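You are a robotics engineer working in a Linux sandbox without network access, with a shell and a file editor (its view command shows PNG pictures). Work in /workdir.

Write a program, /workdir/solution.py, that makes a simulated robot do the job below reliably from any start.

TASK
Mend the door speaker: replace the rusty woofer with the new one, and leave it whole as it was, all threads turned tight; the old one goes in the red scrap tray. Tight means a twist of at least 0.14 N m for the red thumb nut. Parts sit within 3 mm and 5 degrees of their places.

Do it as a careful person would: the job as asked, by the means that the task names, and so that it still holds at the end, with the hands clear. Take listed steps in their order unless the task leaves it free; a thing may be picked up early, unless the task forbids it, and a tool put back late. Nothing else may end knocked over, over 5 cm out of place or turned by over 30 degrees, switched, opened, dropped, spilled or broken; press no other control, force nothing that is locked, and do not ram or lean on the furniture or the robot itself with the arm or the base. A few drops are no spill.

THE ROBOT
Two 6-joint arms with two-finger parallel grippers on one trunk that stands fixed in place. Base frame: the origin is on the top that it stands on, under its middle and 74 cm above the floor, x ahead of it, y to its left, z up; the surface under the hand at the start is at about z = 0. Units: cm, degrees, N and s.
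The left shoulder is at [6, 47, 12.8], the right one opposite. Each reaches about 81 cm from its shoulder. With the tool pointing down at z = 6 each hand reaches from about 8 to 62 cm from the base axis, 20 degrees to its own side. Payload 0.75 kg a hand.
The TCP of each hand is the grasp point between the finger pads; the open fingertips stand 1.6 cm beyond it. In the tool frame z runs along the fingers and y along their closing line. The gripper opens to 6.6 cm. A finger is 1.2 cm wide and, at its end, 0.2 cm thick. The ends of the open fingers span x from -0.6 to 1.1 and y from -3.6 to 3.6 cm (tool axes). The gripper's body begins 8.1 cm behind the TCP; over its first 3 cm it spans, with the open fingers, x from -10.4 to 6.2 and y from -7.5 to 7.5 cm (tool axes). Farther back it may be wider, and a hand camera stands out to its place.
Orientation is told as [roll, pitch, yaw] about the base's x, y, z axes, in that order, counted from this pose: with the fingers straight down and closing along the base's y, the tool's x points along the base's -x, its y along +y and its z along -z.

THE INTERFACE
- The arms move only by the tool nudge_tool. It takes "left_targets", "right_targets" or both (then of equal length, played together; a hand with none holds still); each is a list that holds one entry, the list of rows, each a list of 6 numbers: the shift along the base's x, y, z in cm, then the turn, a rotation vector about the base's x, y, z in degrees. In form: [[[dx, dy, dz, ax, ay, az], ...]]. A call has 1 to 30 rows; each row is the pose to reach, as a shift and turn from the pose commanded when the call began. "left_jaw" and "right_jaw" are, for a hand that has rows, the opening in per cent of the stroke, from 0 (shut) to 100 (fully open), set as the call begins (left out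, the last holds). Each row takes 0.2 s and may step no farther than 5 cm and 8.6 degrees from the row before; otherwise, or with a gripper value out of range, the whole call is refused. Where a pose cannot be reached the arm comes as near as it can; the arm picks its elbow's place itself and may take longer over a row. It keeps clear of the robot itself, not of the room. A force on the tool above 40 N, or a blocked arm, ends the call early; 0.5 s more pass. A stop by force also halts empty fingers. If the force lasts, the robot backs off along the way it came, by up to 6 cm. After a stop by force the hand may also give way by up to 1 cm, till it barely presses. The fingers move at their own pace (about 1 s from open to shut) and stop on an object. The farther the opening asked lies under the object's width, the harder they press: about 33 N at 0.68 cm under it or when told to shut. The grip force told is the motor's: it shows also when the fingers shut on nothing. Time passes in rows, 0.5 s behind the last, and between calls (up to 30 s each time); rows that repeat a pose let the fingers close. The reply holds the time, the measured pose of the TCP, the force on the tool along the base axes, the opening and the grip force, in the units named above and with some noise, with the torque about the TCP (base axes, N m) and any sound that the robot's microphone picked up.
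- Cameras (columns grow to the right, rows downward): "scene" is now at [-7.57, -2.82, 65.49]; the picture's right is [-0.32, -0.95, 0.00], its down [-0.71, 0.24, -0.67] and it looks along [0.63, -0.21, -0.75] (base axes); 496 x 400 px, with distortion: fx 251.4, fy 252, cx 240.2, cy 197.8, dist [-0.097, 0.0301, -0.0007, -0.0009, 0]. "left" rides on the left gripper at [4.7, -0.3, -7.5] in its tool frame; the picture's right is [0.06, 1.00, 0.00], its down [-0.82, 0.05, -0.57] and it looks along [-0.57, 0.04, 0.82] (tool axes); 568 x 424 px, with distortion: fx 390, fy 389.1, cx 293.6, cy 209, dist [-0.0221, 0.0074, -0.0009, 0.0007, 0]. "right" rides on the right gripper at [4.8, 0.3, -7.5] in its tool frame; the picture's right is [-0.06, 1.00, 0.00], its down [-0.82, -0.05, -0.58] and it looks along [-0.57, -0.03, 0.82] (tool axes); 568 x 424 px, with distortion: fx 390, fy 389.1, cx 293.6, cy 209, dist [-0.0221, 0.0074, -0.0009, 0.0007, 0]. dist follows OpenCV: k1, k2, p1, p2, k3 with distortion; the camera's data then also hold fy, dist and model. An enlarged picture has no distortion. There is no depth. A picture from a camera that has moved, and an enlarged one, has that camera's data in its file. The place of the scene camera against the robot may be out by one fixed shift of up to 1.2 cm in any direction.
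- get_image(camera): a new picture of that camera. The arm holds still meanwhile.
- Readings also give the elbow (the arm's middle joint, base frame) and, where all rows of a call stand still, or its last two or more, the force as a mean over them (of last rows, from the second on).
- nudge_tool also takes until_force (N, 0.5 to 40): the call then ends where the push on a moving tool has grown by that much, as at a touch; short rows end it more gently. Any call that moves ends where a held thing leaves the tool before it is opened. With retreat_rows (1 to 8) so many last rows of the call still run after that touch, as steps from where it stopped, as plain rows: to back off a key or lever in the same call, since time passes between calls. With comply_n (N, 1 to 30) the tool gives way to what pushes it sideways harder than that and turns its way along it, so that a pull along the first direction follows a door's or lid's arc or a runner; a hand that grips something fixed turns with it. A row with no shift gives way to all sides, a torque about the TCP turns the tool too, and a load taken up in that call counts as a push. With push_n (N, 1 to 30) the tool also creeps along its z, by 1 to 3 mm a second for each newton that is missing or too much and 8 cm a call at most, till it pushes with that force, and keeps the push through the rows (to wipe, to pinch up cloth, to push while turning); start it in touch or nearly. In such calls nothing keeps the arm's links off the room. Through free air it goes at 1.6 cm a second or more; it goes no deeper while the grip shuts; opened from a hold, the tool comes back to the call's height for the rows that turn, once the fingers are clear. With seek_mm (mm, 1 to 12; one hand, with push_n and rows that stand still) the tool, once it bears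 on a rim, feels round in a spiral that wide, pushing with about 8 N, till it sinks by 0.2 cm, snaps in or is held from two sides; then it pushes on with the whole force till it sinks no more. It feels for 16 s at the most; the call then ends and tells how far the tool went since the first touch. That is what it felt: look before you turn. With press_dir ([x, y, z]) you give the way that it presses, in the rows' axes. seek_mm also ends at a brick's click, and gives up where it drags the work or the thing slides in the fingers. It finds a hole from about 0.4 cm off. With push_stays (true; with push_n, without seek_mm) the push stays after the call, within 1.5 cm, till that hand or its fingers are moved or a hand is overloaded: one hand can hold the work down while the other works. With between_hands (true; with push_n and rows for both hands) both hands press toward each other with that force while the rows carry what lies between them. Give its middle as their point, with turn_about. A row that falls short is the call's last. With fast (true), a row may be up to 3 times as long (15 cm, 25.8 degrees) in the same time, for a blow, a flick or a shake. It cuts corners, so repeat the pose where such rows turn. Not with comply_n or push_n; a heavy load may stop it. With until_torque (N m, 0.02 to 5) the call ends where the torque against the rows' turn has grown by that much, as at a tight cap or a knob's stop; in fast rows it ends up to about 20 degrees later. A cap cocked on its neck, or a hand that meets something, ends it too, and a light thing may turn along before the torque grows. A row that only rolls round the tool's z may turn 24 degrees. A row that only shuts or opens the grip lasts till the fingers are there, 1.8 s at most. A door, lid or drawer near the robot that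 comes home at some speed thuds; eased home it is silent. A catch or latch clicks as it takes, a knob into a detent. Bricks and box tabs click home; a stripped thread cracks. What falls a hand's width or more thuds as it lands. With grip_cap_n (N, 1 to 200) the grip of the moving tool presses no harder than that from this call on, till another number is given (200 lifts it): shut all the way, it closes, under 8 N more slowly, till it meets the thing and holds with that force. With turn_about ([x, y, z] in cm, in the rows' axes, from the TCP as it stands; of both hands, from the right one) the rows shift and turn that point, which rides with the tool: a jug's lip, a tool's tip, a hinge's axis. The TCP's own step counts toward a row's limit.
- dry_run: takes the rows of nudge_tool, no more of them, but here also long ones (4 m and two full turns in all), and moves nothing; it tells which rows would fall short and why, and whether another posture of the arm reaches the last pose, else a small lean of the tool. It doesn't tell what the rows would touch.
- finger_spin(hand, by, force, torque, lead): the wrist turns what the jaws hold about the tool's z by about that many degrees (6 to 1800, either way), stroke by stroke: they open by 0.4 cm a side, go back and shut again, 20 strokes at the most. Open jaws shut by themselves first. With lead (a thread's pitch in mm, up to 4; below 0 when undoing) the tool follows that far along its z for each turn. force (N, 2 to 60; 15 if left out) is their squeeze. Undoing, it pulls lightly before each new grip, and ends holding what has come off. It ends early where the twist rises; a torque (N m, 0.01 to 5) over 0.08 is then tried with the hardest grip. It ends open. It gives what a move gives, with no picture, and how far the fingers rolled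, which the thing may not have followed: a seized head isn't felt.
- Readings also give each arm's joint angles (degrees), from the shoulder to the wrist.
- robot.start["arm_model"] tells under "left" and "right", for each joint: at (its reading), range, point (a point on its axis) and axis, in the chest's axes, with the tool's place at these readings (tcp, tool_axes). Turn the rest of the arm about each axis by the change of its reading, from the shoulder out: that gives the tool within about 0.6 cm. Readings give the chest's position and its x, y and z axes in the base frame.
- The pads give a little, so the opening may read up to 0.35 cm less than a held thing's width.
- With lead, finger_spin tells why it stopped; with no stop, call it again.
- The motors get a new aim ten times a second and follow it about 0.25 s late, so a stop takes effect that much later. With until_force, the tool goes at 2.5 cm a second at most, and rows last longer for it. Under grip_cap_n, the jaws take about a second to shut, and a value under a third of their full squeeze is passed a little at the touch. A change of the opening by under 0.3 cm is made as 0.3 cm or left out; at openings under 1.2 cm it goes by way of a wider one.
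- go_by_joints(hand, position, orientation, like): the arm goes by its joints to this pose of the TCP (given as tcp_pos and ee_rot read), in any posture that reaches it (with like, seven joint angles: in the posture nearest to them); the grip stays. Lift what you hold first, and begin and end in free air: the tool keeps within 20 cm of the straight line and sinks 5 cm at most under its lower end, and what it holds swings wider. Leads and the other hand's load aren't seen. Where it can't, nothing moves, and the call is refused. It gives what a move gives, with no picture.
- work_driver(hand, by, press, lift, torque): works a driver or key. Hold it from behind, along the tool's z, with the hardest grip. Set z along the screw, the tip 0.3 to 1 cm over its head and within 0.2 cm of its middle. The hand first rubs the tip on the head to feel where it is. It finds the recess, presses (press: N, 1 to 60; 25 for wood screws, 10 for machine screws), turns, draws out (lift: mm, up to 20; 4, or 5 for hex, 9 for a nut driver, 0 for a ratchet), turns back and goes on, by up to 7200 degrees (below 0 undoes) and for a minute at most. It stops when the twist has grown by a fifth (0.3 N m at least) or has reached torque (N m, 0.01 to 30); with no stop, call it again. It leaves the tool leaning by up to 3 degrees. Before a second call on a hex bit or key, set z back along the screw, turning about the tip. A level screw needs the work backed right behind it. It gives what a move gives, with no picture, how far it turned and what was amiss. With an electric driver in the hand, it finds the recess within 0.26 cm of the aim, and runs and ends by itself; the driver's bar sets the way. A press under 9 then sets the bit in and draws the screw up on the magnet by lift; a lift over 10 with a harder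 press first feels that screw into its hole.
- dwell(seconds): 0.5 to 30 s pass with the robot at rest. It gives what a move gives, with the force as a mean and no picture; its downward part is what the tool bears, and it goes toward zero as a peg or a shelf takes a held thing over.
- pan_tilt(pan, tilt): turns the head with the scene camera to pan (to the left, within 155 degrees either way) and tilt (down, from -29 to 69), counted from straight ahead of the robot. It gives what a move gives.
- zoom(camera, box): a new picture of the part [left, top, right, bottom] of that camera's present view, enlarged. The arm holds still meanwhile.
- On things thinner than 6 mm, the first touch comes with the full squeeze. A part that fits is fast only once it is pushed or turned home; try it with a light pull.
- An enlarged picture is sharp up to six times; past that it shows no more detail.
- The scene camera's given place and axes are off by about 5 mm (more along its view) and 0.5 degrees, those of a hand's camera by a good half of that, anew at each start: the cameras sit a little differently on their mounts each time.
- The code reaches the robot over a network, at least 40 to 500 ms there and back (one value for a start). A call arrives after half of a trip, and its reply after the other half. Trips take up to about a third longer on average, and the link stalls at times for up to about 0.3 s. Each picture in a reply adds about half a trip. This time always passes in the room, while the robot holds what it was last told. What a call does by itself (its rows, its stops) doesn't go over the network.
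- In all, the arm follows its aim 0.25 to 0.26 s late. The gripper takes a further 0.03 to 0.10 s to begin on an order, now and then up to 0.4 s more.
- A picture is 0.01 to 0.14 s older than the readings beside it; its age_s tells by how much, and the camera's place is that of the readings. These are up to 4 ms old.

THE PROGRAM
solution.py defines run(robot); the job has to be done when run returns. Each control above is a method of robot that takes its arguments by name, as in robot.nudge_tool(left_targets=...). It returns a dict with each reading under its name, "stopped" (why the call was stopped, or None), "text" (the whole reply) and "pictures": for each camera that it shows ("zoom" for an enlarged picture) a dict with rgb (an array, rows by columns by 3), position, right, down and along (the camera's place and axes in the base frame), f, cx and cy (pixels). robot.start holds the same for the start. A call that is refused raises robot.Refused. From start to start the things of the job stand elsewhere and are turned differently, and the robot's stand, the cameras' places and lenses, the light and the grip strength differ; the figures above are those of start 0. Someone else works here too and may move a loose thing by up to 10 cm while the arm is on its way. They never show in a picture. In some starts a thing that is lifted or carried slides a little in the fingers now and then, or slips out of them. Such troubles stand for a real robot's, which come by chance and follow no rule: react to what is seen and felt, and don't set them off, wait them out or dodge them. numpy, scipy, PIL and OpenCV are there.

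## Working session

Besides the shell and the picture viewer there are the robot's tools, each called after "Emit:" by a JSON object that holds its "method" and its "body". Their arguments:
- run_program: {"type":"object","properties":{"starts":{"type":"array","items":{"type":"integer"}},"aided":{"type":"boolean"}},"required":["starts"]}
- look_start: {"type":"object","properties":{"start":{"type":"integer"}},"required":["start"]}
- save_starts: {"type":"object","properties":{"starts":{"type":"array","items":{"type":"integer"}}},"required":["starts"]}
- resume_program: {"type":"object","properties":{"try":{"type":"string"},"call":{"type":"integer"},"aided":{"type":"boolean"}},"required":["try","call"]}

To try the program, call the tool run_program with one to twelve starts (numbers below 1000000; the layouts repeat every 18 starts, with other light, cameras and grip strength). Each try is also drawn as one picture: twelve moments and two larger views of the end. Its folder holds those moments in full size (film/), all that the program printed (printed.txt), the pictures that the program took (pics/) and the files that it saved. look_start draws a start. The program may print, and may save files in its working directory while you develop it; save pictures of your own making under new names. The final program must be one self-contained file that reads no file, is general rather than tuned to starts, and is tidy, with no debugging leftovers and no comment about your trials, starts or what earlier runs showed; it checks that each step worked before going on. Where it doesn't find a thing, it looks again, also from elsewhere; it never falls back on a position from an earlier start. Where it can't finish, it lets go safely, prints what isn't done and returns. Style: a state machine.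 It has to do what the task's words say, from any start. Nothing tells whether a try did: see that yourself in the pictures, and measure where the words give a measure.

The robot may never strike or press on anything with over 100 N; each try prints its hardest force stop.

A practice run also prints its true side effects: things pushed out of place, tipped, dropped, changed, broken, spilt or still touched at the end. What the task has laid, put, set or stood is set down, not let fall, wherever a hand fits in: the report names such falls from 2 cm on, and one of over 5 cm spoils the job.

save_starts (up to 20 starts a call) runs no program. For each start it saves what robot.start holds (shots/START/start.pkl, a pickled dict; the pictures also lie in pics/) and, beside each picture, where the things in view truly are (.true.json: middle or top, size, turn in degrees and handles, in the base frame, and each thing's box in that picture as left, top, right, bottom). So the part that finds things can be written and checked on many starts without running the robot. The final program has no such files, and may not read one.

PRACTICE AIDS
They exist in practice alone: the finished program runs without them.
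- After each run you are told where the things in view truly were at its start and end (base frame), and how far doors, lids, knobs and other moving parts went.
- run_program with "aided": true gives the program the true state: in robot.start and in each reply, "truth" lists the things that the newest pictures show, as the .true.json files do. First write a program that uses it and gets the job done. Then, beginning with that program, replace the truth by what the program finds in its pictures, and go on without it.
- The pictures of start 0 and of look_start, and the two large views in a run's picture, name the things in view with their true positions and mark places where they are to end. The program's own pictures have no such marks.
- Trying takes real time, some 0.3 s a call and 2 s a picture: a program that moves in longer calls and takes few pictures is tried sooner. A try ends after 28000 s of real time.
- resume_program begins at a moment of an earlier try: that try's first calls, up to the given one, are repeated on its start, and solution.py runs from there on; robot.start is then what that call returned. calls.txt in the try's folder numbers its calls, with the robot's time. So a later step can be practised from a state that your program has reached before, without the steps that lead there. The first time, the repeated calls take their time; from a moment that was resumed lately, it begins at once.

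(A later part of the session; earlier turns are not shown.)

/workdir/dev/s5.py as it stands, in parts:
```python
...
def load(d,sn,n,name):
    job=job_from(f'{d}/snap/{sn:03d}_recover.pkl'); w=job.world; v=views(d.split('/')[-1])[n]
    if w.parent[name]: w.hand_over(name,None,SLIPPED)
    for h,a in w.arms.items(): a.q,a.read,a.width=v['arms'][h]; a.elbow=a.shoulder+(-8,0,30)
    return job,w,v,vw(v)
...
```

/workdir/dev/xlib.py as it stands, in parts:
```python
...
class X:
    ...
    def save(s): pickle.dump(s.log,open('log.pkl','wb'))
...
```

```bash
cd /workdir; cp -r src src_035; ls runs/035_start1003; ls runs/035_start1003/pics | wc -l; cat runs/035_start1003/printed.txt; ls runs/035_start1003/pics | tail -90 | grep png | tr '\n' ' '; tail -130 runs/035_start1003/calls.txt | cut -c1-110
```

```text
calls.txt
film
film.png
pics
printed.txt
solution.py
286
Setback in fetch: stopped in row 5 (left hand): the held thing left the tool; the commanded pose is now the measured one
Setback in start_nut: the right nut is not where it was
Setback in start_nut: the right nut is not where it was
Setback in start_nut: the left nut is not where it was
Setback in start_nut: the left nut is not where it was
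Setback in start_nut: the left nut is not where it was
Setback in start_nut: the left nut is not where it was
Setback in start_nut: the left nut is not where it was
Not done: left nut tight, cover back on
326_right.png 333_right.png 340_right.png 343_right.png 349_right.png 350_scene.png 354_right.png 360_scene.png 361_zoom.png 362_scene.png 366_right.png 372_scene.png 373_zoom.png 374_scene.png 377_right.png 380_right.png 385_scene.png 386_right.png 391_right.png 398_right.png 403_right.png 410_right.png 416_right.png 423_right.png 430_right.png 435_right.png 464_right.png 465_scene.png 470_right.png 476_scene.png 477_zoom.png 478_scene.png 482_right.png 488_scene.png 489_zoom.png 490_scene.png 494_right.png 500_scene.png 501_zoom.png 502_scene.png 506_right.png 512_scene.png 513_zoom.png 514_scene.png 518_right.png 357 696.8 s get_image
358 698.4 s nudge_tool
359 699.6 s nudge_tool
360 700.7 s nudge_tool
361 701.9 s nudge_tool
362 703.6 s nudge_tool
363 705.2 s nudge_tool
364 705.5 s get_image
365 711.9 s nudge_tool
366 713.7 s nudge_tool
367 714.8 s nudge_tool
368 718.8 s nudge_tool
369 719.0 s get_image
370 720.7 s nudge_tool
371 722.3 s nudge_tool
372 726.2 s nudge_tool
373 727.6 s nudge_tool
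374 731.6 s nudge_tool
375 731.8 s get_image
376 733.5 s nudge_tool
377 734.8 s nudge_tool
378 739.6 s nudge_tool
379 741.0 s nudge_tool
380 744.9 s nudge_tool
381 745.2 s get_image
382 746.8 s nudge_tool
383 748.0 s nudge_tool
384 749.5 s nudge_tool
385 753.9 s nudge_tool
386 755.5 s nudge_tool
387 759.4 s nudge_tool
388 759.7 s get_image
389 761.4 s nudge_tool
390 762.8 s nudge_tool
391 766.7 s nudge_tool
392 768.1 s nudge_tool
393 772.0 s nudge_tool
394 772.3 s get_image
395 774.1 s nudge_tool
396 778.5 s nudge_tool
397 779.9 s nudge_tool
398 783.8 s nudge_tool
399 784.1 s get_image
400 786.1 s nudge_tool
401 787.1 s nudge_tool
402 788.0 s nudge_tool
403 789.0 s nudge_tool
404 790.0 s nudge_tool
405 790.9 s nudge_tool
406 791.9 s nudge_tool
407 792.9 s nudge_tool
408 793.9 s nudge_tool
409 794.9 s nudge_tool
410 795.8 s nudge_tool
411 796.8 s nudge_tool
412 797.7 s nudge_tool
413 798.9 s nudge_tool
414 799.8 s nudge_tool
415 800.8 s nudge_tool
416 801.7 s nudge_tool
417 802.7 s nudge_tool
418 803.7 s nudge_tool
419 804.6 s nudge_tool
420 805.6 s nudge_tool
421 806.5 s nudge_tool
422 807.5 s nudge_tool
423 808.4 s nudge_tool
424 809.4 s nudge_tool
425 811.2 s nudge_tool
426 812.9 s nudge_tool
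427 813.2 s get_image
428 814.0 s get_image
429 815.8 s nudge_tool
430 822.6 s nudge_tool
431 827.2 s nudge_tool
432 828.4 s nudge_tool
433 828.6 s get_image
434 830.2 s nudge_tool
435 831.6 s nudge_tool
436 833.7 s nudge_tool
437 840.6 s nudge_tool
438 845.3 s nudge_tool
439 845.6 s get_image
440 846.0 s zoom
441 849.0 s get_image
442 856.3 s nudge_tool
443 861.4 s nudge_tool
444 862.8 s nudge_tool
445 863.0 s get_image
446 864.4 s nudge_tool
447 866.2 s nudge_tool
448 868.5 s nudge_tool
449 875.4 s nudge_tool
450 880.5 s nudge_tool
451 880.8 s get_image
452 881.1 s zoom
453 884.4 s get_image
454 891.7 s nudge_tool
455 896.8 s nudge_tool
456 898.2 s nudge_tool
457 898.4 s get_image
458 899.7 s nudge_tool
459 901.5 s nudge_tool
460 903.7 s nudge_tool
461 910.5 s nudge_tool
462 915.7 s nudge_tool
463 915.9 s get_image
464 916.3 s zoom
465 920.0 s get_image
466 927.3 s nudge_tool
467 932.4 s nudge_tool
468 933.8 s nudge_tool
469 934.0 s get_image
470 935.4 s nudge_tool
471 937.3 s nudge_tool
472 939.5 s nudge_tool
473 946.3 s nudge_tool
474 951.5 s nudge_tool
475 951.8 s get_image
476 952.1 s zoom
477 955.9 s get_image
478 963.2 s nudge_tool
479 968.5 s nudge_tool
480 970.1 s nudge_tool
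481 970.3 s get_image
482 971.7 s nudge_tool
483 973.6 s nudge_tool
484 975.9 s nudge_tool
485 982.7 s nudge_tool
486 988.2 s nudge_tool
```

View /workdir/runs/035_start1003/film.png

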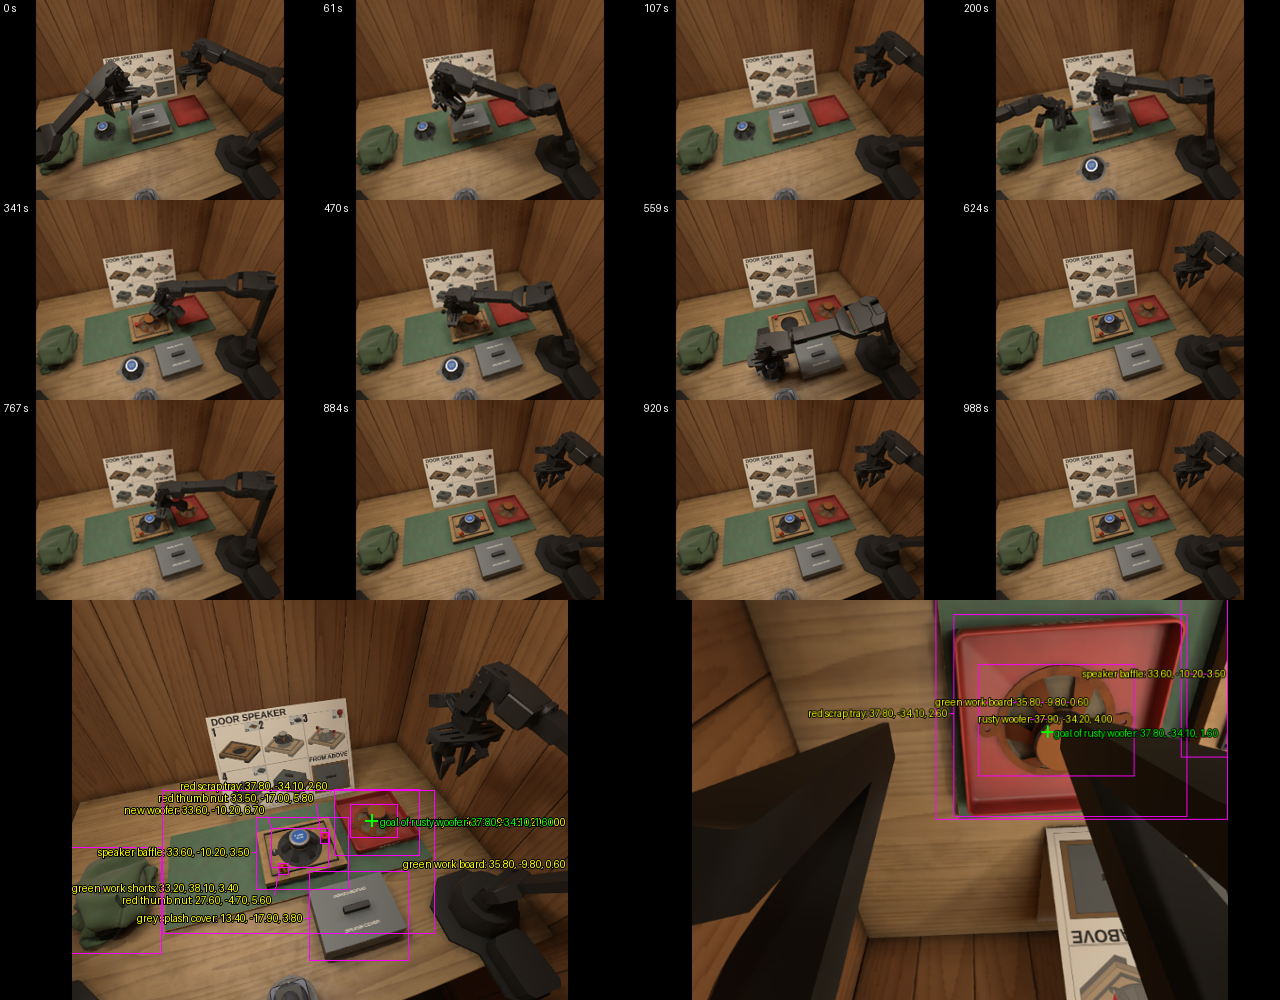

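```bash
cd /workdir; ls runs/035_start1003/pics | grep png | tr '\n' ' '; python3 - <<'E'
from PIL import Image, ImageDraw
import glob
ids=['343_right','349_right','354_right','361_zoom','366_right','373_zoom','377_right','380_right','464_right','470_right','477_zoom','482_right']
W=480;H=358
m=Image.new('RGB',(W*3,H*4))
for i,n in enumerate(ids):
    im=Image.open(f'/workdir/runs/035_start1003/pics/{n}.png').convert('RGB').resize((W,H)); ImageDraw.Draw(im).text((4,4),n,fill='yellow'); m.paste(im,(W*(i%3),H*(i//3)))
m.save('/tmp/m.png')
E
```

```text
000_left.png 000_right.png 000_scene.png 004_scene.png 005_zoom.png 006_scene.png 007_zoom.png 008_scene.png 009_zoom.png 010_scene.png 011_zoom.png 012_scene.png 013_zoom.png 014_scene.png 015_zoom.png 016_scene.png 017_zoom.png 020_right.png 022_right.png 025_right.png 028_right.png 031_right.png 035_left.png 037_left.png 040_left.png 043_left.png 044_scene.png 046_left.png 049_left.png 062_scene.png 063_zoom.png 064_scene.png 066_left.png 069_left.png 076_scene.png 077_left.png 082_left.png 090_left.png 091_scene.png 096_left.png 101_right.png 103_right.png 116_right.png 117_scene.png 118_zoom.png 120_scene.png 121_right.png 127_right.png 134_right.png 135_scene.png 136_scene.png 137_zoom.png 141_right.png 143_right.png 150_right.png 156_right.png 164_right.png 169_right.png 176_right.png 182_right.png 189_right.png 194_right.png 200_right.png 203_right.png 210_right.png 211_scene.png 218_right.png 220_right.png 225_right.png 231_right.png 236_right.png 242_right.png 247_right.png 253_right.png 259_right.png 265_right.png 270_right.png 273_right.png 280_right.png 281_scene.png 285_right.png 287_right.png 291_scene.png 292_scene.png 293_zoom.png 294_right.png 295_right.png 300_right.png 302_right.png 309_right.png 310_scene.png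 311_scene.png 312_zoom.png 316_right.png 318_right.png 323_scene.png 324_scene.png 325_zoom.png 326_right.png 333_right.png 340_right.png 343_right.png 349_right.png 350_scene.png 354_right.png 360_scene.png 361_zoom.png 362_scene.png 366_right.png 372_scene.png 373_zoom.png 374_scene.png 377_right.png 380_right.png 385_scene.png 386_right.png 391_right.png 398_right.png 403_right.png 410_right.png 416_right.png 423_right.png 430_right.png 435_right.png 464_right.png 465_scene.png 470_right.png 476_scene.png 477_zoom.png 478_scene.png 482_right.png 488_scene.png 489_zoom.png 490_scene.png 494_right.png 500_scene.png 501_zoom.png 502_scene.png 506_right.png 512_scene.png 513_zoom.png 514_scene.png 518_right.png 
```

View /tmp/m.png

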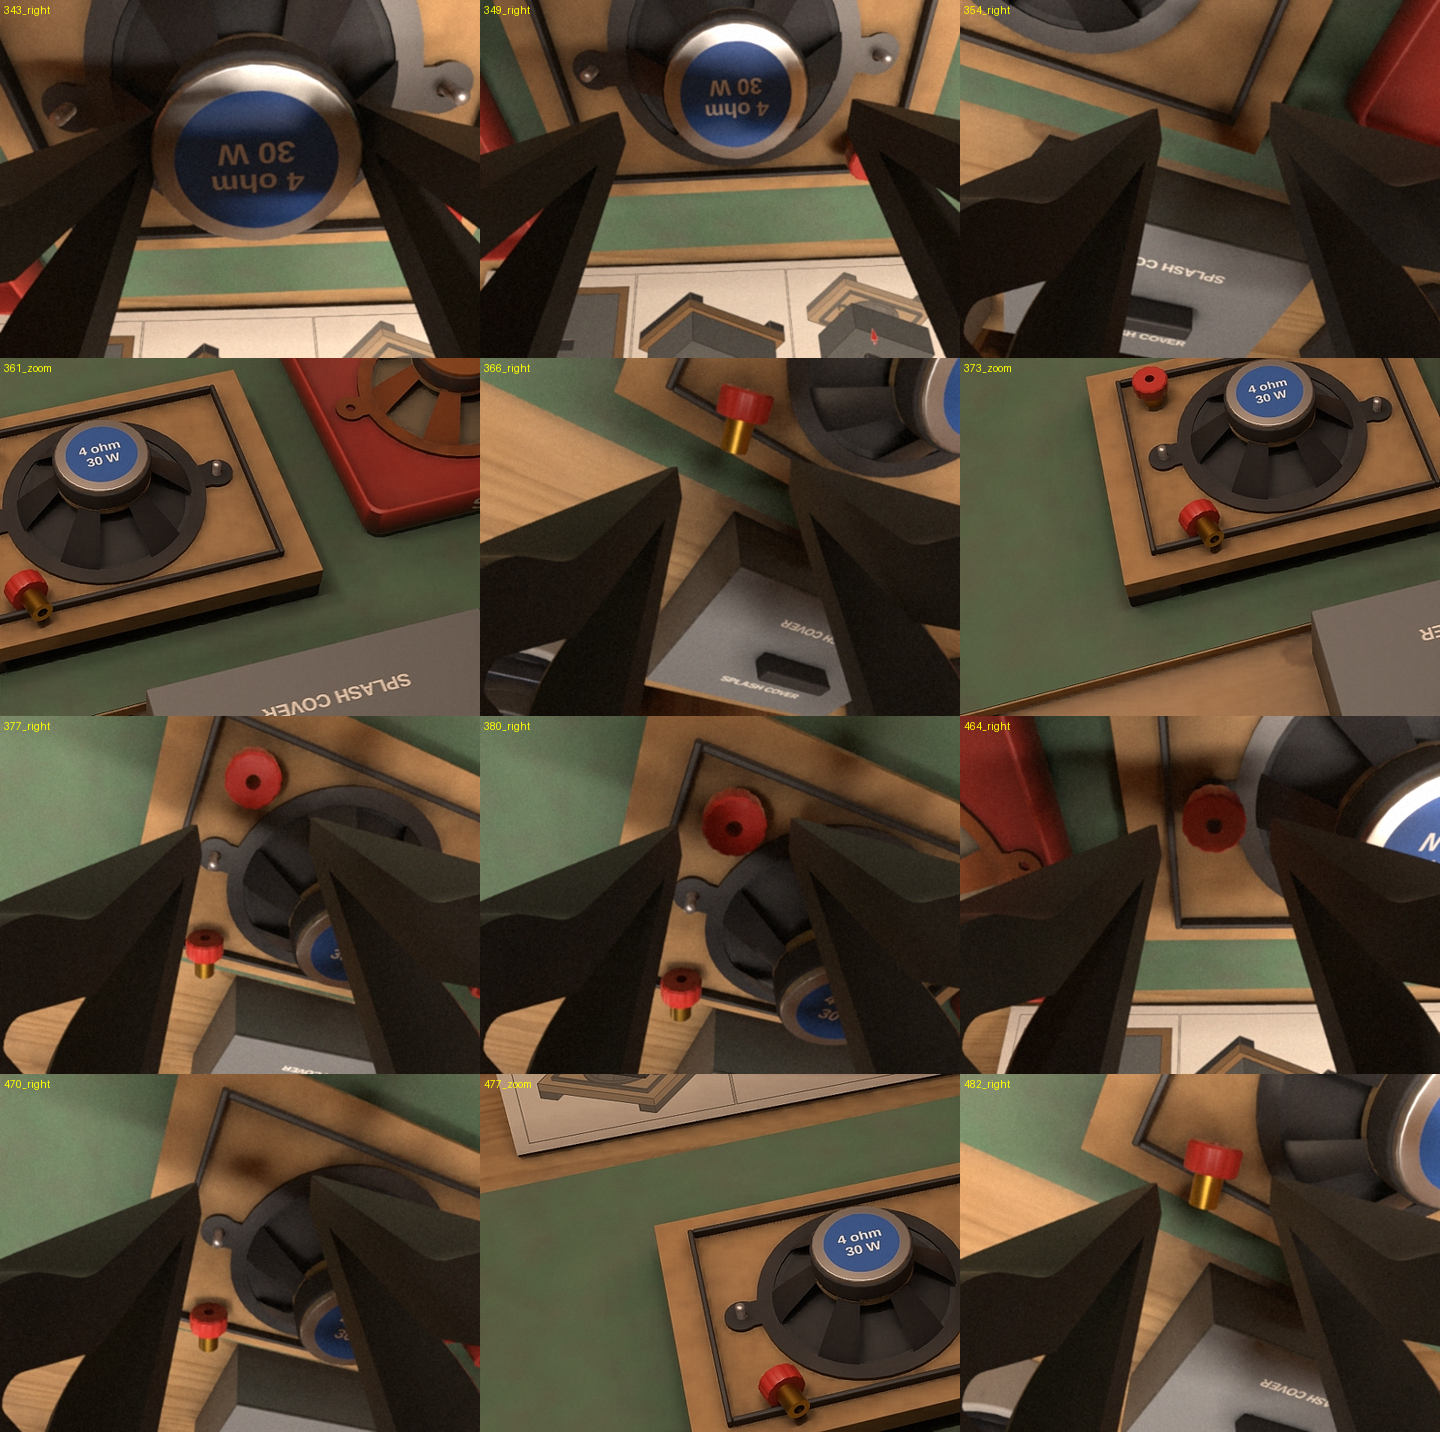

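```bash
cd /workdir; python3 - <<'E'
from PIL import Image, ImageDraw
import glob
ids=['203_right','210_right','211_scene','218_right','220_right','225_right','270_right','273_right','280_right','281_scene','285_right','287_right','291_scene','294_right','300_right','310_scene','323_scene','333_right','340_right','350_scene']
W=380;H=284
m=Image.new('RGB',(W*4,H*5))
for i,n in enumerate(ids):
    im=Image.open(f'/workdir/runs/035_start1003/pics/{n}.png').convert('RGB')
    if 'scene' in n: im=im.crop((150,170,330,305))
    im=im.resize((W,H),Image.LANCZOS); ImageDraw.Draw(im).text((4,4),n,fill='yellow'); m.paste(im,(W*(i%4),H*(i//4)))
m.save('/tmp/m.png')
E
```

```text
(no output)
```

View /tmp/m.png

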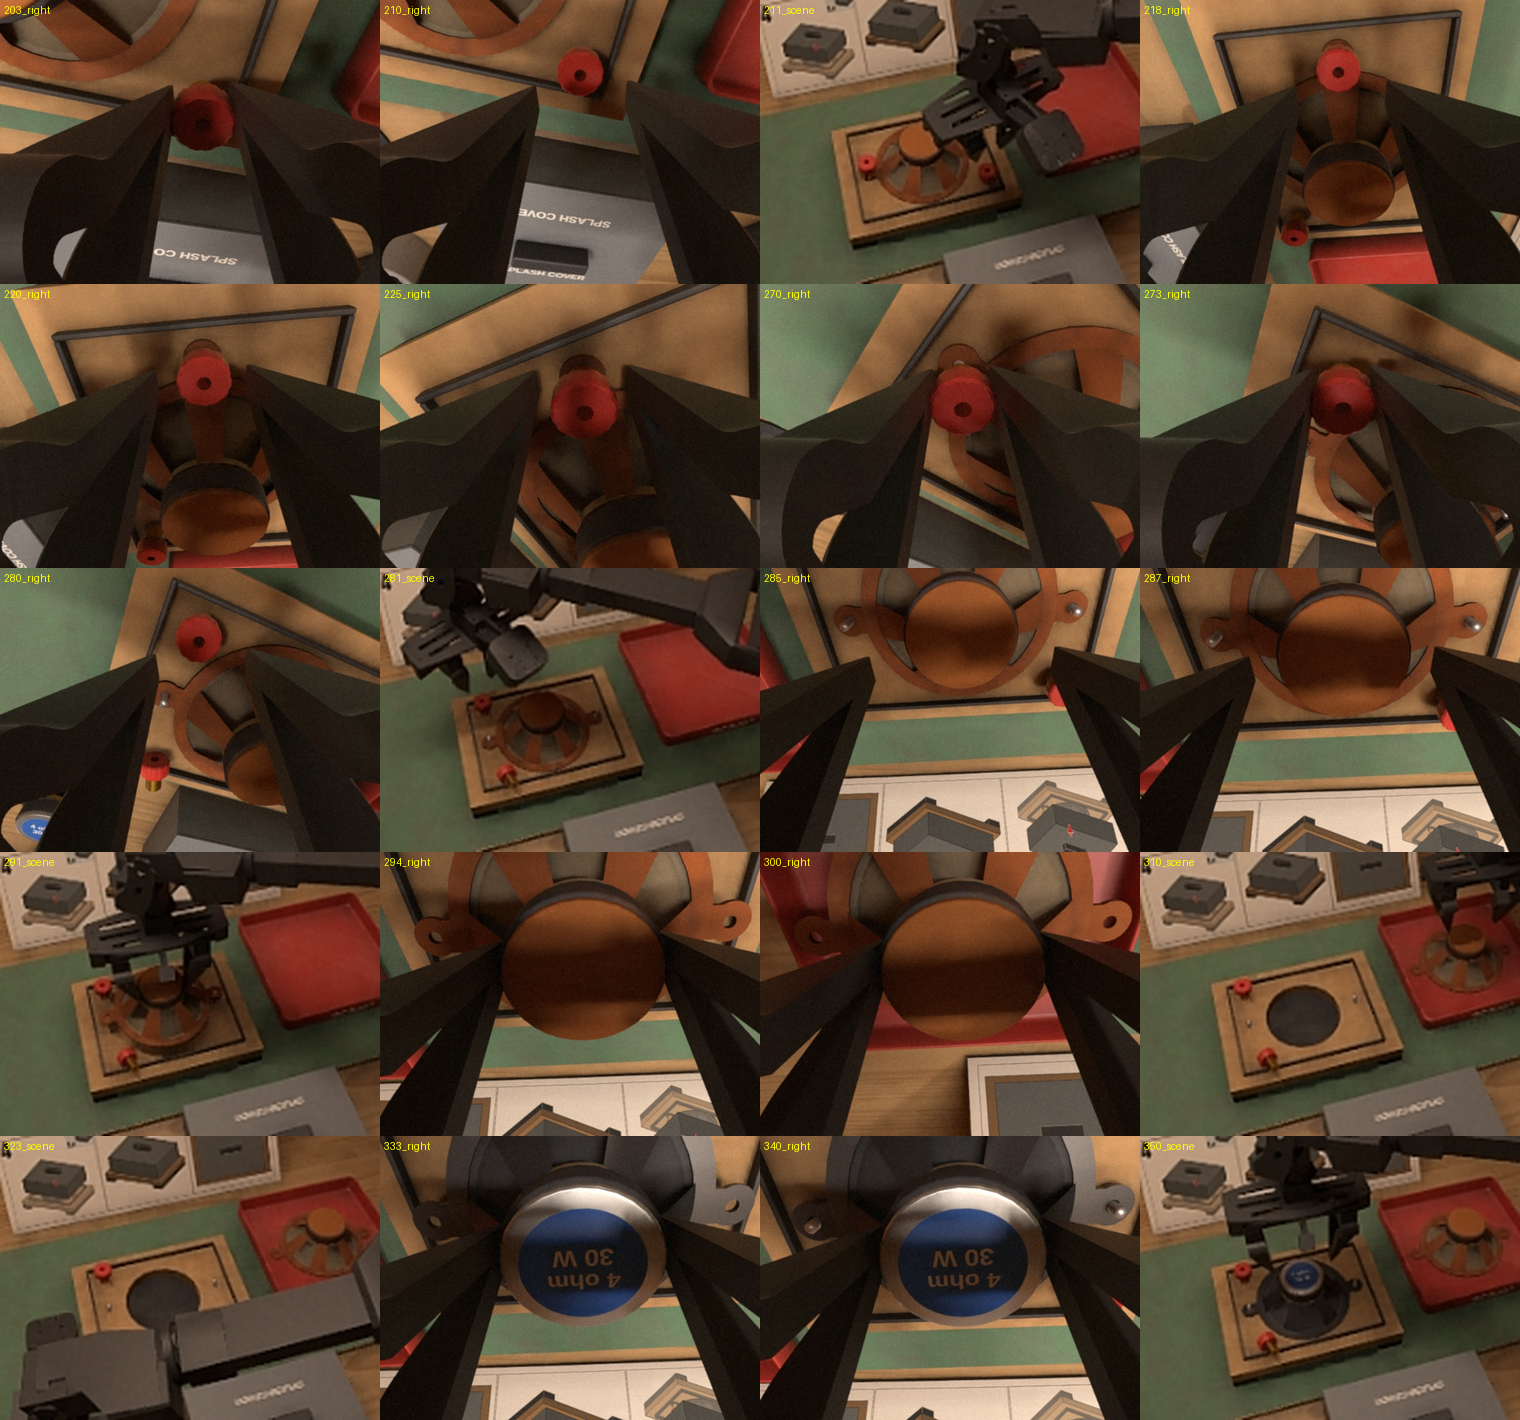

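```bash
cd /workdir; python3 - <<'E'
from PIL import Image, ImageDraw
import glob
ids=['220_right','225_right','231_right','236_right','242_right','247_right','253_right','259_right','265_right','270_right','273_right','280_right']
W=480;H=358
m=Image.new('RGB',(W*3,H*4))
for i,n in enumerate(ids):
    im=Image.open(f'/workdir/runs/035_start1003/pics/{n}.png').convert('RGB').point(lambda v:int(255*(v/255)**0.7))
    im=im.resize((W,H),Image.LANCZOS); ImageDraw.Draw(im).text((4,4),n,fill='yellow'); m.paste(im,(W*(i%3),H*(i//3)))
m.save('/tmp/m.png')
E
ls runs/035_start1003/film; sed -n 195,262p runs/035_start1003/calls.txt | tr '\n' ';' | sed 's/nudge_tool/n/g'
```

```text
00_0s.png
01_61s.png
02_107s.png
03_200s.png
04_341s.png
05_470s.png
06_559s.png
07_624s.png
08_767s.png
09_884s.png
10_920s.png
11_988s.png
195 384.9 s n;196 385.1 s get_image;197 387.0 s n;198 391.0 s n;199 392.8 s n;200 396.8 s n;201 397.0 s get_image;202 398.9 s n;203 402.9 s n;204 404.7 s n;205 408.6 s n;206 408.9 s get_image;207 410.8 s n;208 414.7 s n;209 416.5 s n;210 420.5 s n;211 420.8 s get_image;212 422.9 s n;213 426.8 s n;214 428.6 s n;215 432.6 s n;216 432.8 s get_image;217 434.7 s n;218 438.7 s n;219 440.4 s n;220 444.4 s n;221 444.7 s get_image;222 446.3 s n;223 447.7 s n;224 451.7 s n;225 453.5 s n;226 457.4 s n;227 457.7 s get_image;228 460.0 s n;229 464.0 s n;230 465.8 s n;231 469.7 s n;232 470.0 s get_image;233 471.6 s n;234 473.0 s n;235 476.9 s n;236 478.5 s n;237 478.8 s get_image;238 481.0 s n;239 483.0 s n;240 483.2 s get_image;241 485.5 s n;242 486.8 s n;243 487.8 s n;244 489.8 s n;245 491.1 s n;246 493.3 s n;247 493.6 s get_image;248 494.1 s get_image;249 495.6 s n;250 502.4 s n;251 507.4 s n;252 507.6 s get_image;253 509.6 s n;254 509.8 s get_image;255 511.8 s n;256 513.3 s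 n;257 515.5 s n;258 515.8 s get_image;259 516.2 s get_image;260 516.6 s zoom;261 517.3 s get_image;262 517.9 s get_image;
```

View /tmp/m.png

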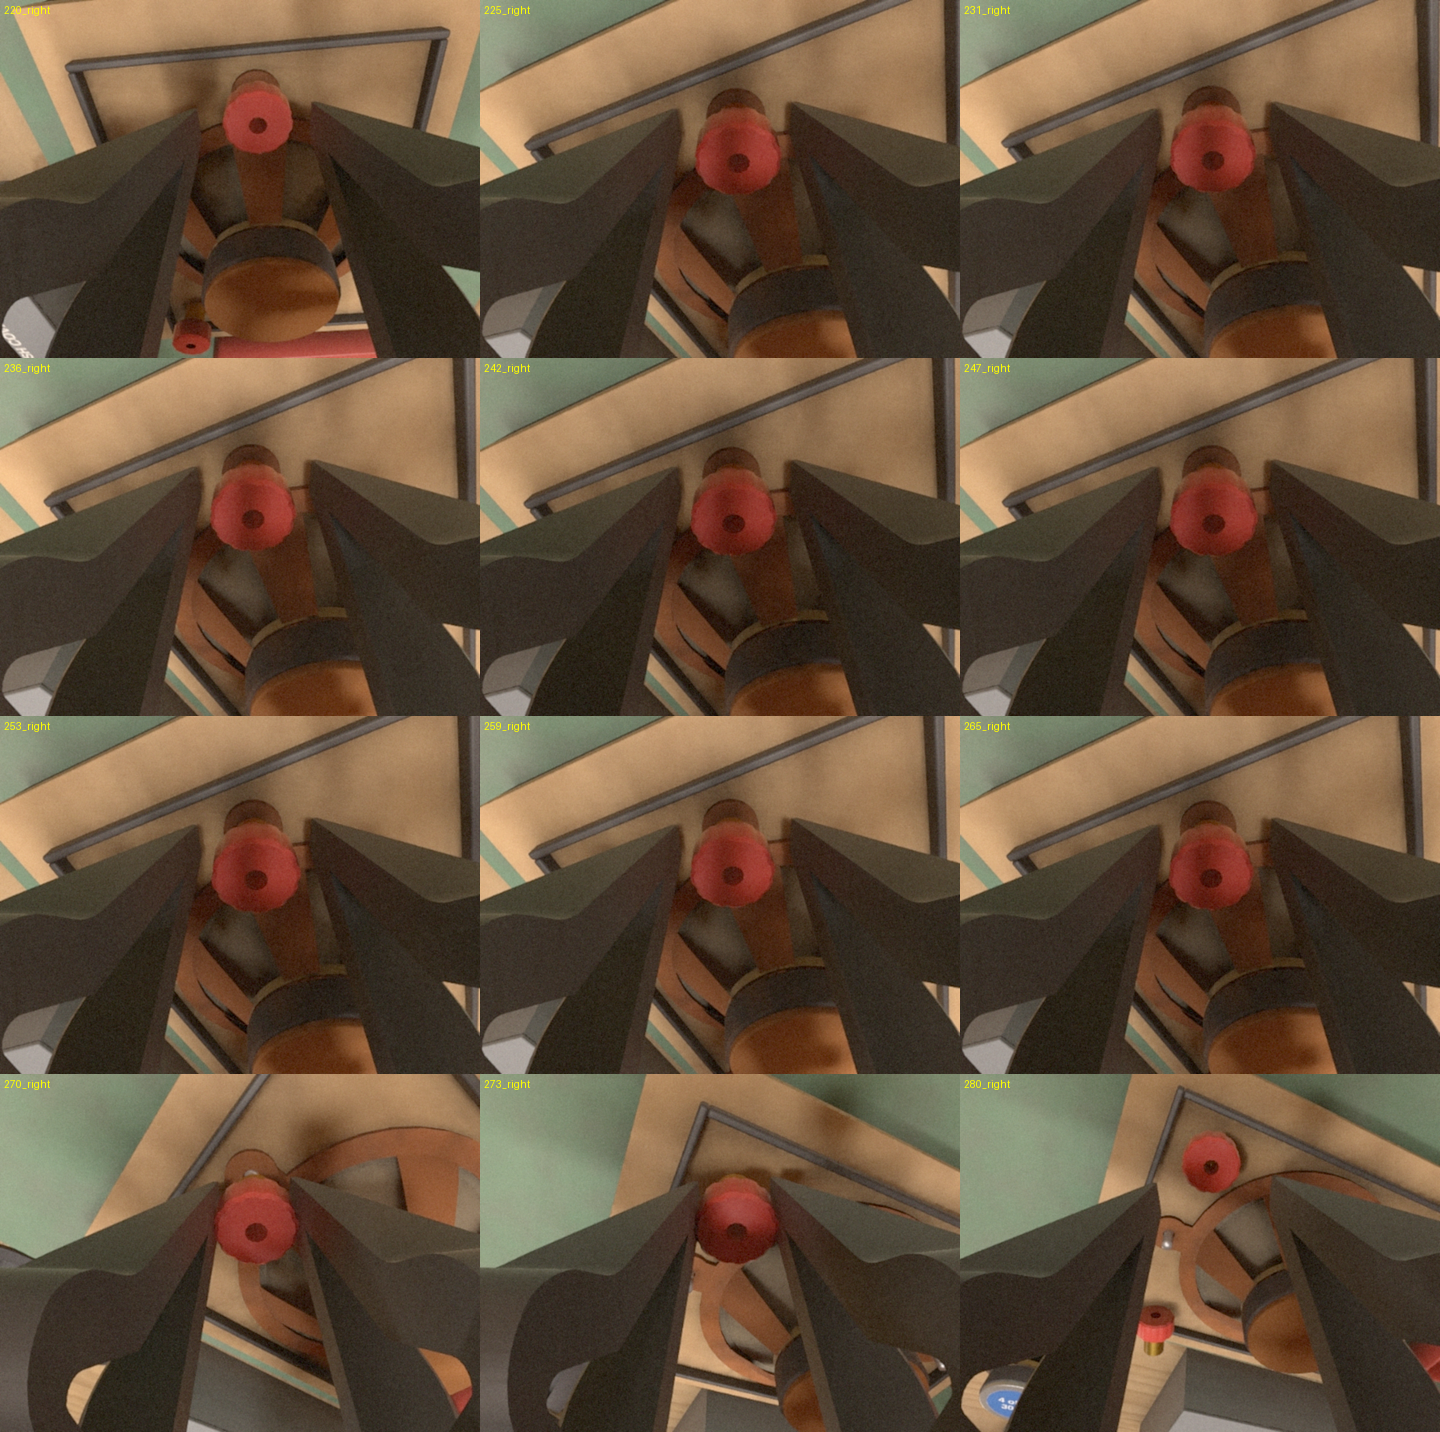

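```bash
cd /workdir; python3 - <<'E'
from PIL import Image, ImageDraw
fs=['film/04_341s.png','film/05_470s.png','pics/211_scene.png','pics/281_scene.png']
m=Image.new('RGB',(1400,1050))
for i,n in enumerate(fs):
    im=Image.open(f'/workdir/runs/035_start1003/{n}').convert('RGB'); print(im.size)
    s=im.size[0]/496
    im=im.crop([int(v*s) for v in (150,170,330,305)]).point(lambda v:int(255*(v/255)**0.7)).resize((700,525),Image.LANCZOS); ImageDraw.Draw(im).text((4,4),n,fill='yellow'); m.paste(im,(700*(i%2),525*(i//2)))
m.save('/tmp/m.png')
E
cat runs/035_start1003/pics/220_right.json | head -c 700; echo; sed -n 172,196p runs/035_start1003/calls.txt | tr '\n' ';' | sed 's/nudge_tool/n/g'
```

```text
(640, 400)
(640, 400)
(496, 400)
(496, 400)
{"position": [34.5, 1.33, 17.13], "right": [0.9952, -0.0921, -0.0327], "down": [-0.0564, -0.8146, 0.5772], "along": [-0.0797, -0.5726, -0.8159], "f": 390.0, "cx": 293.6, "cy": 209.0, "fy": 389.1, "dist": [-0.0221, 0.0074, -0.0009, 0.0007, 0], "model": "radial", "age_s": 0.029}
172 342.6 s get_image;173 344.8 s n;174 346.7 s n;175 346.9 s get_image;176 348.9 s n;177 350.3 s n;178 351.5 s n;179 352.6 s n;180 354.0 s n;181 356.1 s n;182 356.4 s get_image;183 356.9 s get_image;184 358.6 s n;185 365.4 s n;186 372.2 s n;187 374.9 s n;188 376.1 s n;189 376.3 s get_image;190 378.8 s n;191 379.0 s get_image;192 381.2 s n;193 382.4 s n;194 383.6 s n;195 384.9 s n;196 385.1 s get_image;
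```

View /tmp/m.png

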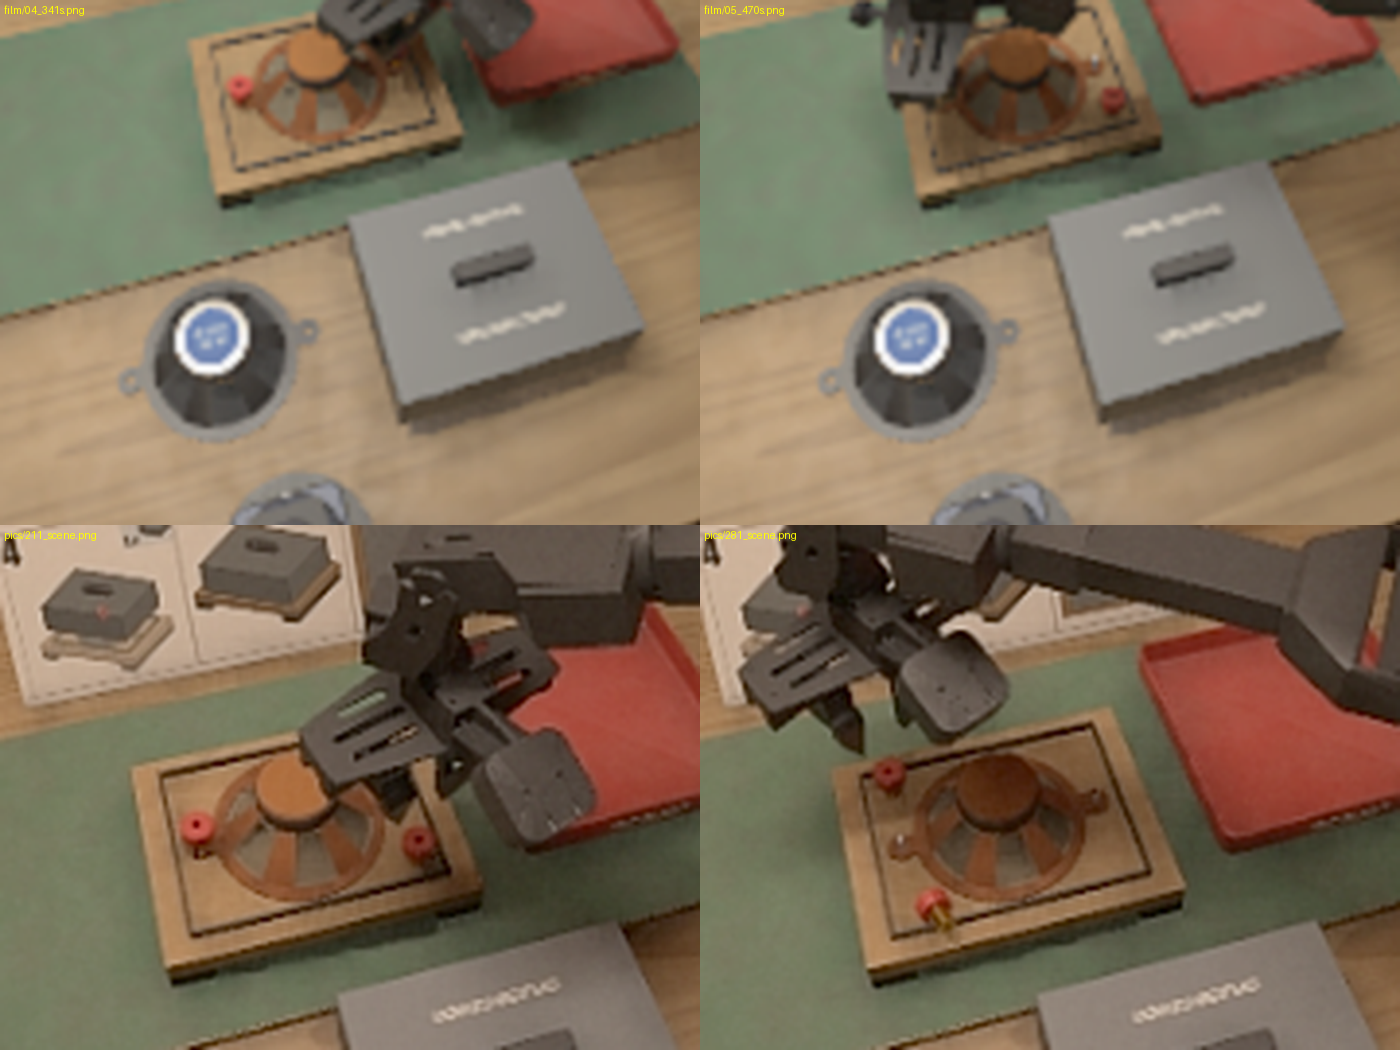

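```bash
cd /workdir
cat dev/wrap.py; cat dev/s3.py; cat dev/x9.py | head -50; python3 - <<'E'
import pickle,glob,numpy as np
s=pickle.load(open(sorted(glob.glob('/workdir/shots/*/start.pkl'))[0],'rb'))
m=s['arm_model']['right']
for k in m: print(k,np.round(m[k],1).tolist())
E
grep -c "SETBACK start_nut" runs/03[0-4]_*/out.txt | grep -v ":0"; ls runs/034_start60/snap
```

```text
# ================= development wrapper =================
import pickle, base64, zlib, time, traceback, os
def P(*a): print(*a,file=open('out.txt','a'))
class Tap:
    def __init__(s,robot,n=0): s.r=robot; s.start=robot.start; s.Refused=robot.Refused; s.n=n; s.log=[]; s.truth=None; s.t=robot.start.get('time_s')
    def __getattr__(s,name):
        def f(**k):
            try: r=getattr(s.r,name)(**k)
            except Exception as e: P('REFUSED',name,e); raise
            s.n+=1; s.t=r.get('time_s',s.t); s.log.append((s.n,name,k,{a:b for a,b in r.items() if a!='pictures'}))
            if r.get('truth'): s.truth=r['truth']
            if name not in('get_image','zoom'):
                h=k.get('hand') or ('left' if 'left_targets' in k else 'right'); rows=k.get(h+'_targets')
                o={a:b for a,b in k.items() if 'targets' not in a}
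                if rows: o={'rows':len(rows[0]),'to':np.round(rows[0][-1],2).tolist(),**o}
                P(f' {s.n} t{s.t} {name[:6]} {h[0]}',o,'p',r[h+'_tcp_pos'],r[h+'_ee_rot'],'F',r[h+'_wrist_force'],'Tz',r[h+'_wrist_torque'][2],'w',r[h+'_grip_width'],r[h+'_finger_force'],r['stopped'] or '')
                extra=[l for l in r['text'].split('\n') if l and not l.startswith(('left_','right_','time_s','chest','head pan'))]
                extra=[l for l in extra if 'joints allow' not in l and not l.startswith('truth')]
                if extra: P('     >',' | '.join(extra)[:700])
            return r
        return f
VIEWS=[]; TAP=[None]
_see=Belief.see; _fit=View.fit; _pic=Belief.picture; FITS=[]
def fit_(s,*a): f=_fit(s,*a); FITS.append(f); return f
def flush(b):
    if VIEWS and VIEWS[-1]['im'] is not None:
        v=VIEWS[-1]; os.makedirs('ov',exist_ok=True); cv2.imwrite(f"ov/{v['n']:03d}_{v['cam']}.jpg",v['im'][...,::-1],[1,88]); v['im']=None
def pic_(s,camera,*a,**k):
    flush(s); v=_pic(s,camera,*a,**k)
    VIEWS.append(dict(n=TAP[0].n,cam=camera,png=cv2.imencode('.png',v.rgb.astype(np.uint8))[1],told=v.told,aim=v.aim,focal=v.focal,centre=v.centre,dist=v.distortion,seen=[],
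        arms={h:(a.q.copy(),a.read.copy(),a.width) for h,a in s.arms.items()},truth=TAP[0].truth,
        im=cv2.resize(v.rgb.astype(np.uint8),None,fx=1.5,fy=1.5,interpolation=cv2.INTER_CUBIC)))
    return v
def see_(s,view,name,*a,**k):
    del FITS[:]; ok=_see(s,view,name,*a,**k); T=s.pose(name); v=VIEWS[-1]
    mine,others=s.parts(view,name)
    if v['im'] is not None: mark(v['im'],view,*view.edges(mine,others),1.5)
    v['seen'].append((name,ok,{n:inv(s.pose(view.camera)@view.aim)@s.pose(n) for n in s.known()+[a.hand for a in s.arms.values()]},s.family(name) if name in SHAPES else []))
    rel=s.rest[name]; rel=gap(rel,DOWN) if s.parent[name] and 'hand' in s.parent[name] else gap(rel,np.eye(4))
    P(f'   see {TAP[0].n} {view.camera} {name}: {"ok" if ok else "NO"}',' '.join(f'{f.hits}/{f.seen} d{f.change}' for f in FITS),'->',s.parent[name] or '',rel)
    return ok
DRIVES=[]; _drive=Arm.drive
def drive_(s,change,*a,**k):
    q,lead=s.q.copy(),0; goal=s.chain(q+change)[0]; ok=_drive(s,change,*a,**k)
    DRIVES.append((TAP[0].n,s.side,q,change,lead,s.q.copy(),0,k)); P('       miss',gap(s.chain(s.q)[0],goal),'dq',change,'e',s.q-q-change); return ok
Arm.drive=drive_
View.fit=fit_; Belief.see=see_; Belief.picture=pic_
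def snap(job,tag):
    t=job.robot; objs=[job,job.left,job.right,job.world]; 
    for o in objs: o.robot=None
    d=[{k:v for k,v in o.__dict__.items() if k not in('left','right','world','arms','joints','reply','view','pose','where')} for o in objs]
    os.makedirs('snap',exist_ok=True); pickle.dump((t.n,tag,d),open(f'snap/{t.n:03d}_{tag}.pkl','wb'))
    for o in objs: o.robot=t
    P(f'=== {tag} call {t.n} t {t.t} offsets',job.right.offsets,job.left.offsets)
def restore(tap):
    n,tag,d=pickle.loads(zlib.decompress(base64.b64decode(SNAP))); tap.n=n
    objs=[object.__new__(c) for c in (Job,Arm,Arm,Belief)]
    for o,e in zip(objs,d): o.__dict__.update(e); o.robot=tap
    job,job.left,job.right,job.world=objs; w=job.world
    w.arms={'left':job.left,'right':job.right}; w.joints={h+' joints':a for h,a in w.arms.items()}; job.pose=w.pose; job.where=w.where
    for o,k,v in ((job,'tight',set()),(job,'missing',None),(job.left,'heard',''),(job.right,'heard','')): o.__dict__.setdefault(k,v)
    tag=tag.replace(' ','_')
    for a in w.arms.values():
        if not hasattr(a,'command'): a.rebase(); a.command=a.chain(a.q+a.lead)[0]
    return job,tag
def run(robot):
    tap=TAP[0]=Tap(robot); t0=time.time(); job=None
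    try:
        job,state=restore(tap) if SNAP else (Job(tap),'survey')
        experiment(job,state)
    except Exception: P(traceback.format_exc()); print(traceback.format_exc()[-600:])
    finally:
        if job: flush(job.world); snap(job,'end')
        pickle.dump(tap.log,open('log.pkl','wb')); pickle.dump(DRIVES,open('drives.pkl','wb')); pickle.dump(VIEWS,open('views.pkl','wb')); P('real',time.time()-t0,'cpu',time.process_time())
class Until(BaseException): pass
UNTIL=[None]
def staged(name,f):
    def g(s):
        if name==UNTIL[0]: raise Until
        if name!='decide': snap(s,name)
        try: return f(s)
        except Exception as e: P('SETBACK',name,repr(e),'call',s.robot.n); raise
    return g
for _n in [n for n in vars(Job) if not n.startswith('_') and n not in('work','ledge','draw_back')]: setattr(Job,_n,staged(_n,getattr(Job,_n)))
def states(job,state,until=None):
    UNTIL[0]=until
    try: job.work(state)
    except Until: pass
    UNTIL[0]=None
_search=Belief.search
def search_(s,view,name,*a,**k):
    ok=_search(s,view,name,*a,**k)
    if ok and VIEWS[-1]['im'] is not None: mark(VIEWS[-1]['im'],view,*view.edges(*s.parts(view,name)),1.5)
    P('SEARCH',TAP[0].n,view.camera,name,ok,gap(s.pose(name),np.eye(4)) if ok else ''); return ok
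Belief.search=search_
def tell(job,tag):
    t={a['name']:a for a in job.robot.truth or []}
    P('TRUTH',tag,[(n[-12:],a['centre'],a['yaw'],a.get('tilt')) for n,a in t.items() if 'centre' in a and 'yaw' in a and 'board' not in n and 'leaf' not in n and 'shorts' not in n])
import sys; sys.path.insert(0,'/workdir/dev')
from h1 import *
class Fake:
    def __init__(s,n): s.start=pickle.load(open(f'/workdir/shots/{n}/start.pkl','rb'))
def job_from(path,n=0):
    _,tag,d=pickle.load(open(path,'rb')); objs=[object.__new__(c) for c in (Job,Arm,Arm,Belief)]
    for o,e in zip(objs,d): o.__dict__.update(e); o.robot=None
    job,job.left,job.right,job.world=objs; w=job.world
    w.arms={'left':job.left,'right':job.right}; w.joints={h+' joints':a for h,a in w.arms.items()}; job.pose=w.pose; job.where=w.where
    return job
def vw(v):
    view=mk(v); view.aim=v['aim']; return view
if __name__=='__main__':
    job=job_from(glob.glob('/workdir/runs/023_start0/snap/*end*')[0]); w=job.world; view=vw(views('023_start0')[5])
    _f=View.fit
    def f(s,*a):
        r=_f(s,*a); print(gap(w.pose('new woofer'),np.eye(4)),r.change,r.hits,r.seen); return r
    View.fit=f
    _s=View.sweep; S=[]
    def sw(s,*a): r=_s(s,*a); S.append(r); return r
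    View.sweep=sw
    print(w.search(view,'new woofer',w.pose('board')[:3,3],40)); print(np.max(S,1))
_g=Handling.gained
def gained(s,*a):
    g=_g(s,*a); P('GAINED',round(g,2)); return g
Handling.gained=gained
def rel(job,name,tag=''):
    p=job.pose(name)[:2,3]; tr=job.robot.truth or []
    t=sorted([a for a in tr if 'centre' in a and (a['name'].endswith(name) or 'nut' in name and 'nut' in a['name'])],key=lambda a:norm(a['centre'][:2]-p))[:1]+[a for a in tr if a['name']=='speaker baffle']
    P('REL',tag,name,gap(inv(job.seat_of(name))@job.pose(name),np.eye(4)),[(a['centre'],a['yaw'],a.get('tilt')) for a in t])
_o=Handling.tap
def tap_(s,name,tip):
    ok=_o(s,name,tip); rel(s,name,f'tap {ok}'); return ok
Handling.tap=tap_
_d=Handling.draw_tight
def dt(s,nut,f):
    rel(s,nut,f'bear {f:.2f}'); ok=_d(s,nut,f); rel(s,nut,f'tight {ok}'); return ok
Handling.draw_tight=dt
_l=Belief.label_upright
def lu(s,v):
    ok=_l(s,v); P('LABEL',ok); return ok
Belief.label_upright=lu
MOST=3; ODDS={'fetch':0.06,'park_cover':0.3,'scrap':0.3,'seat':0.3,'close':0.3}
# drops made on purpose, to practise the recovery
import zlib as _z
INJ=dict(rng=None,done=[],job=None,state='')
_follow=Arm.follow
def follow_(s,poses,jaw=None,**k):
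    job=INJ['job']; load=job and job.held(s); st=INJ['state']
    if load and jaw is None and not k and s.squeeze>10 and INJ['done'].count(st)<1 and len(INJ['done'])<MOST and st in ODDS:
        path=norm(gap(poses[-1],s.command)[:3]); low=job.world.corners(load)[:,2].min()
        if path>2.0 and INJ['rng'].random()<ODDS[st]*min(path/8,1):
            n=INJ['rng'].integers(1,len(poses)+1); _follow(s,poses[:n]+poses[n-1:n]); INJ['done'].append(st)
            P('INJECT',st,load,'at',job.where(load),'call',s.robot.n)
            _follow(s,[s.command]*4,jaw=s.width+1.3); 
            if job.world.corners(load)[:,2].min()<6 or load in NUTS or load=='cover': _follow(s,[raised(s.command,z) for z in (1,2,3,3,3)])
            _follow(s,[s.command]*6,jaw=0); s.rebase()
            raise Trouble('injected drop')
    return _follow(s,poses,jaw,**k)
Arm.follow=follow_
def track(name,f):
    def g(s): INJ['state']=name; return f(s)
    return g
for _n in [n for n in vars(Job) if not n.startswith('_') and n not in('work','ledge','draw_back')]: setattr(Job,_n,track(_n,getattr(Job,_n)))
_rec=Job.recover
def rec_(s):
    m=s.missing; r=_rec(s); tell(s,'recovered'); return r
Job.recover=rec_
def experiment(job,state):
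    INJ['job']=job; INJ['rng']=np.random.default_rng(_z.crc32(job.robot.start['pictures']['scene']['rgb'].tobytes())); states(job,state)
at [36.0, -10.7, 0.0, 76.3, -0.1, 114.8, 35.8]
range [[-175.0, 175.0], [-104.0, 70.0], [0.0, 0.0], [2.0, 178.0], [-175.0, 175.0], [-105.0, 126.0], [-175.0, 175.0]]
point [[6.0, -47.0, -4.8], [6.0, -47.0, 0.0], [6.0, -47.0, 0.0], [6.2, -46.8, 30.6], [21.0, -36.2, 38.8], [28.3, -30.8, 43.0], [28.3, -30.9, 32.5]]
axis [[0.0, 0.0, 1.0], [-0.6, 0.8, 0.0], [0.0, 0.0, 0.0], [-0.6, 0.8, 0.0], [0.7, 0.5, 0.4], [-0.6, 0.8, -0.0], [-0.0, -0.0, -1.0]]
runs/031_start37/out.txt:5
runs/034_start61/out.txt:7Traceback (most recent call last):
  File "<stdin>", line 4, in <module>
    return _wrapfunc(a, 'round', decimals=decimals, out=out)
    return _wrapit(obj, method, *args, **kwds)
    result = getattr(arr, method)(*args, **kwds)
numpy._core._exceptions._UFuncOutputCastingError: Cannot cast ufunc 'multiply' output from dtype('float64') to dtype('bool') with casting rule 'same_kind'
ls: cannot access 'runs/034_start60/snap': No such file or directory
```

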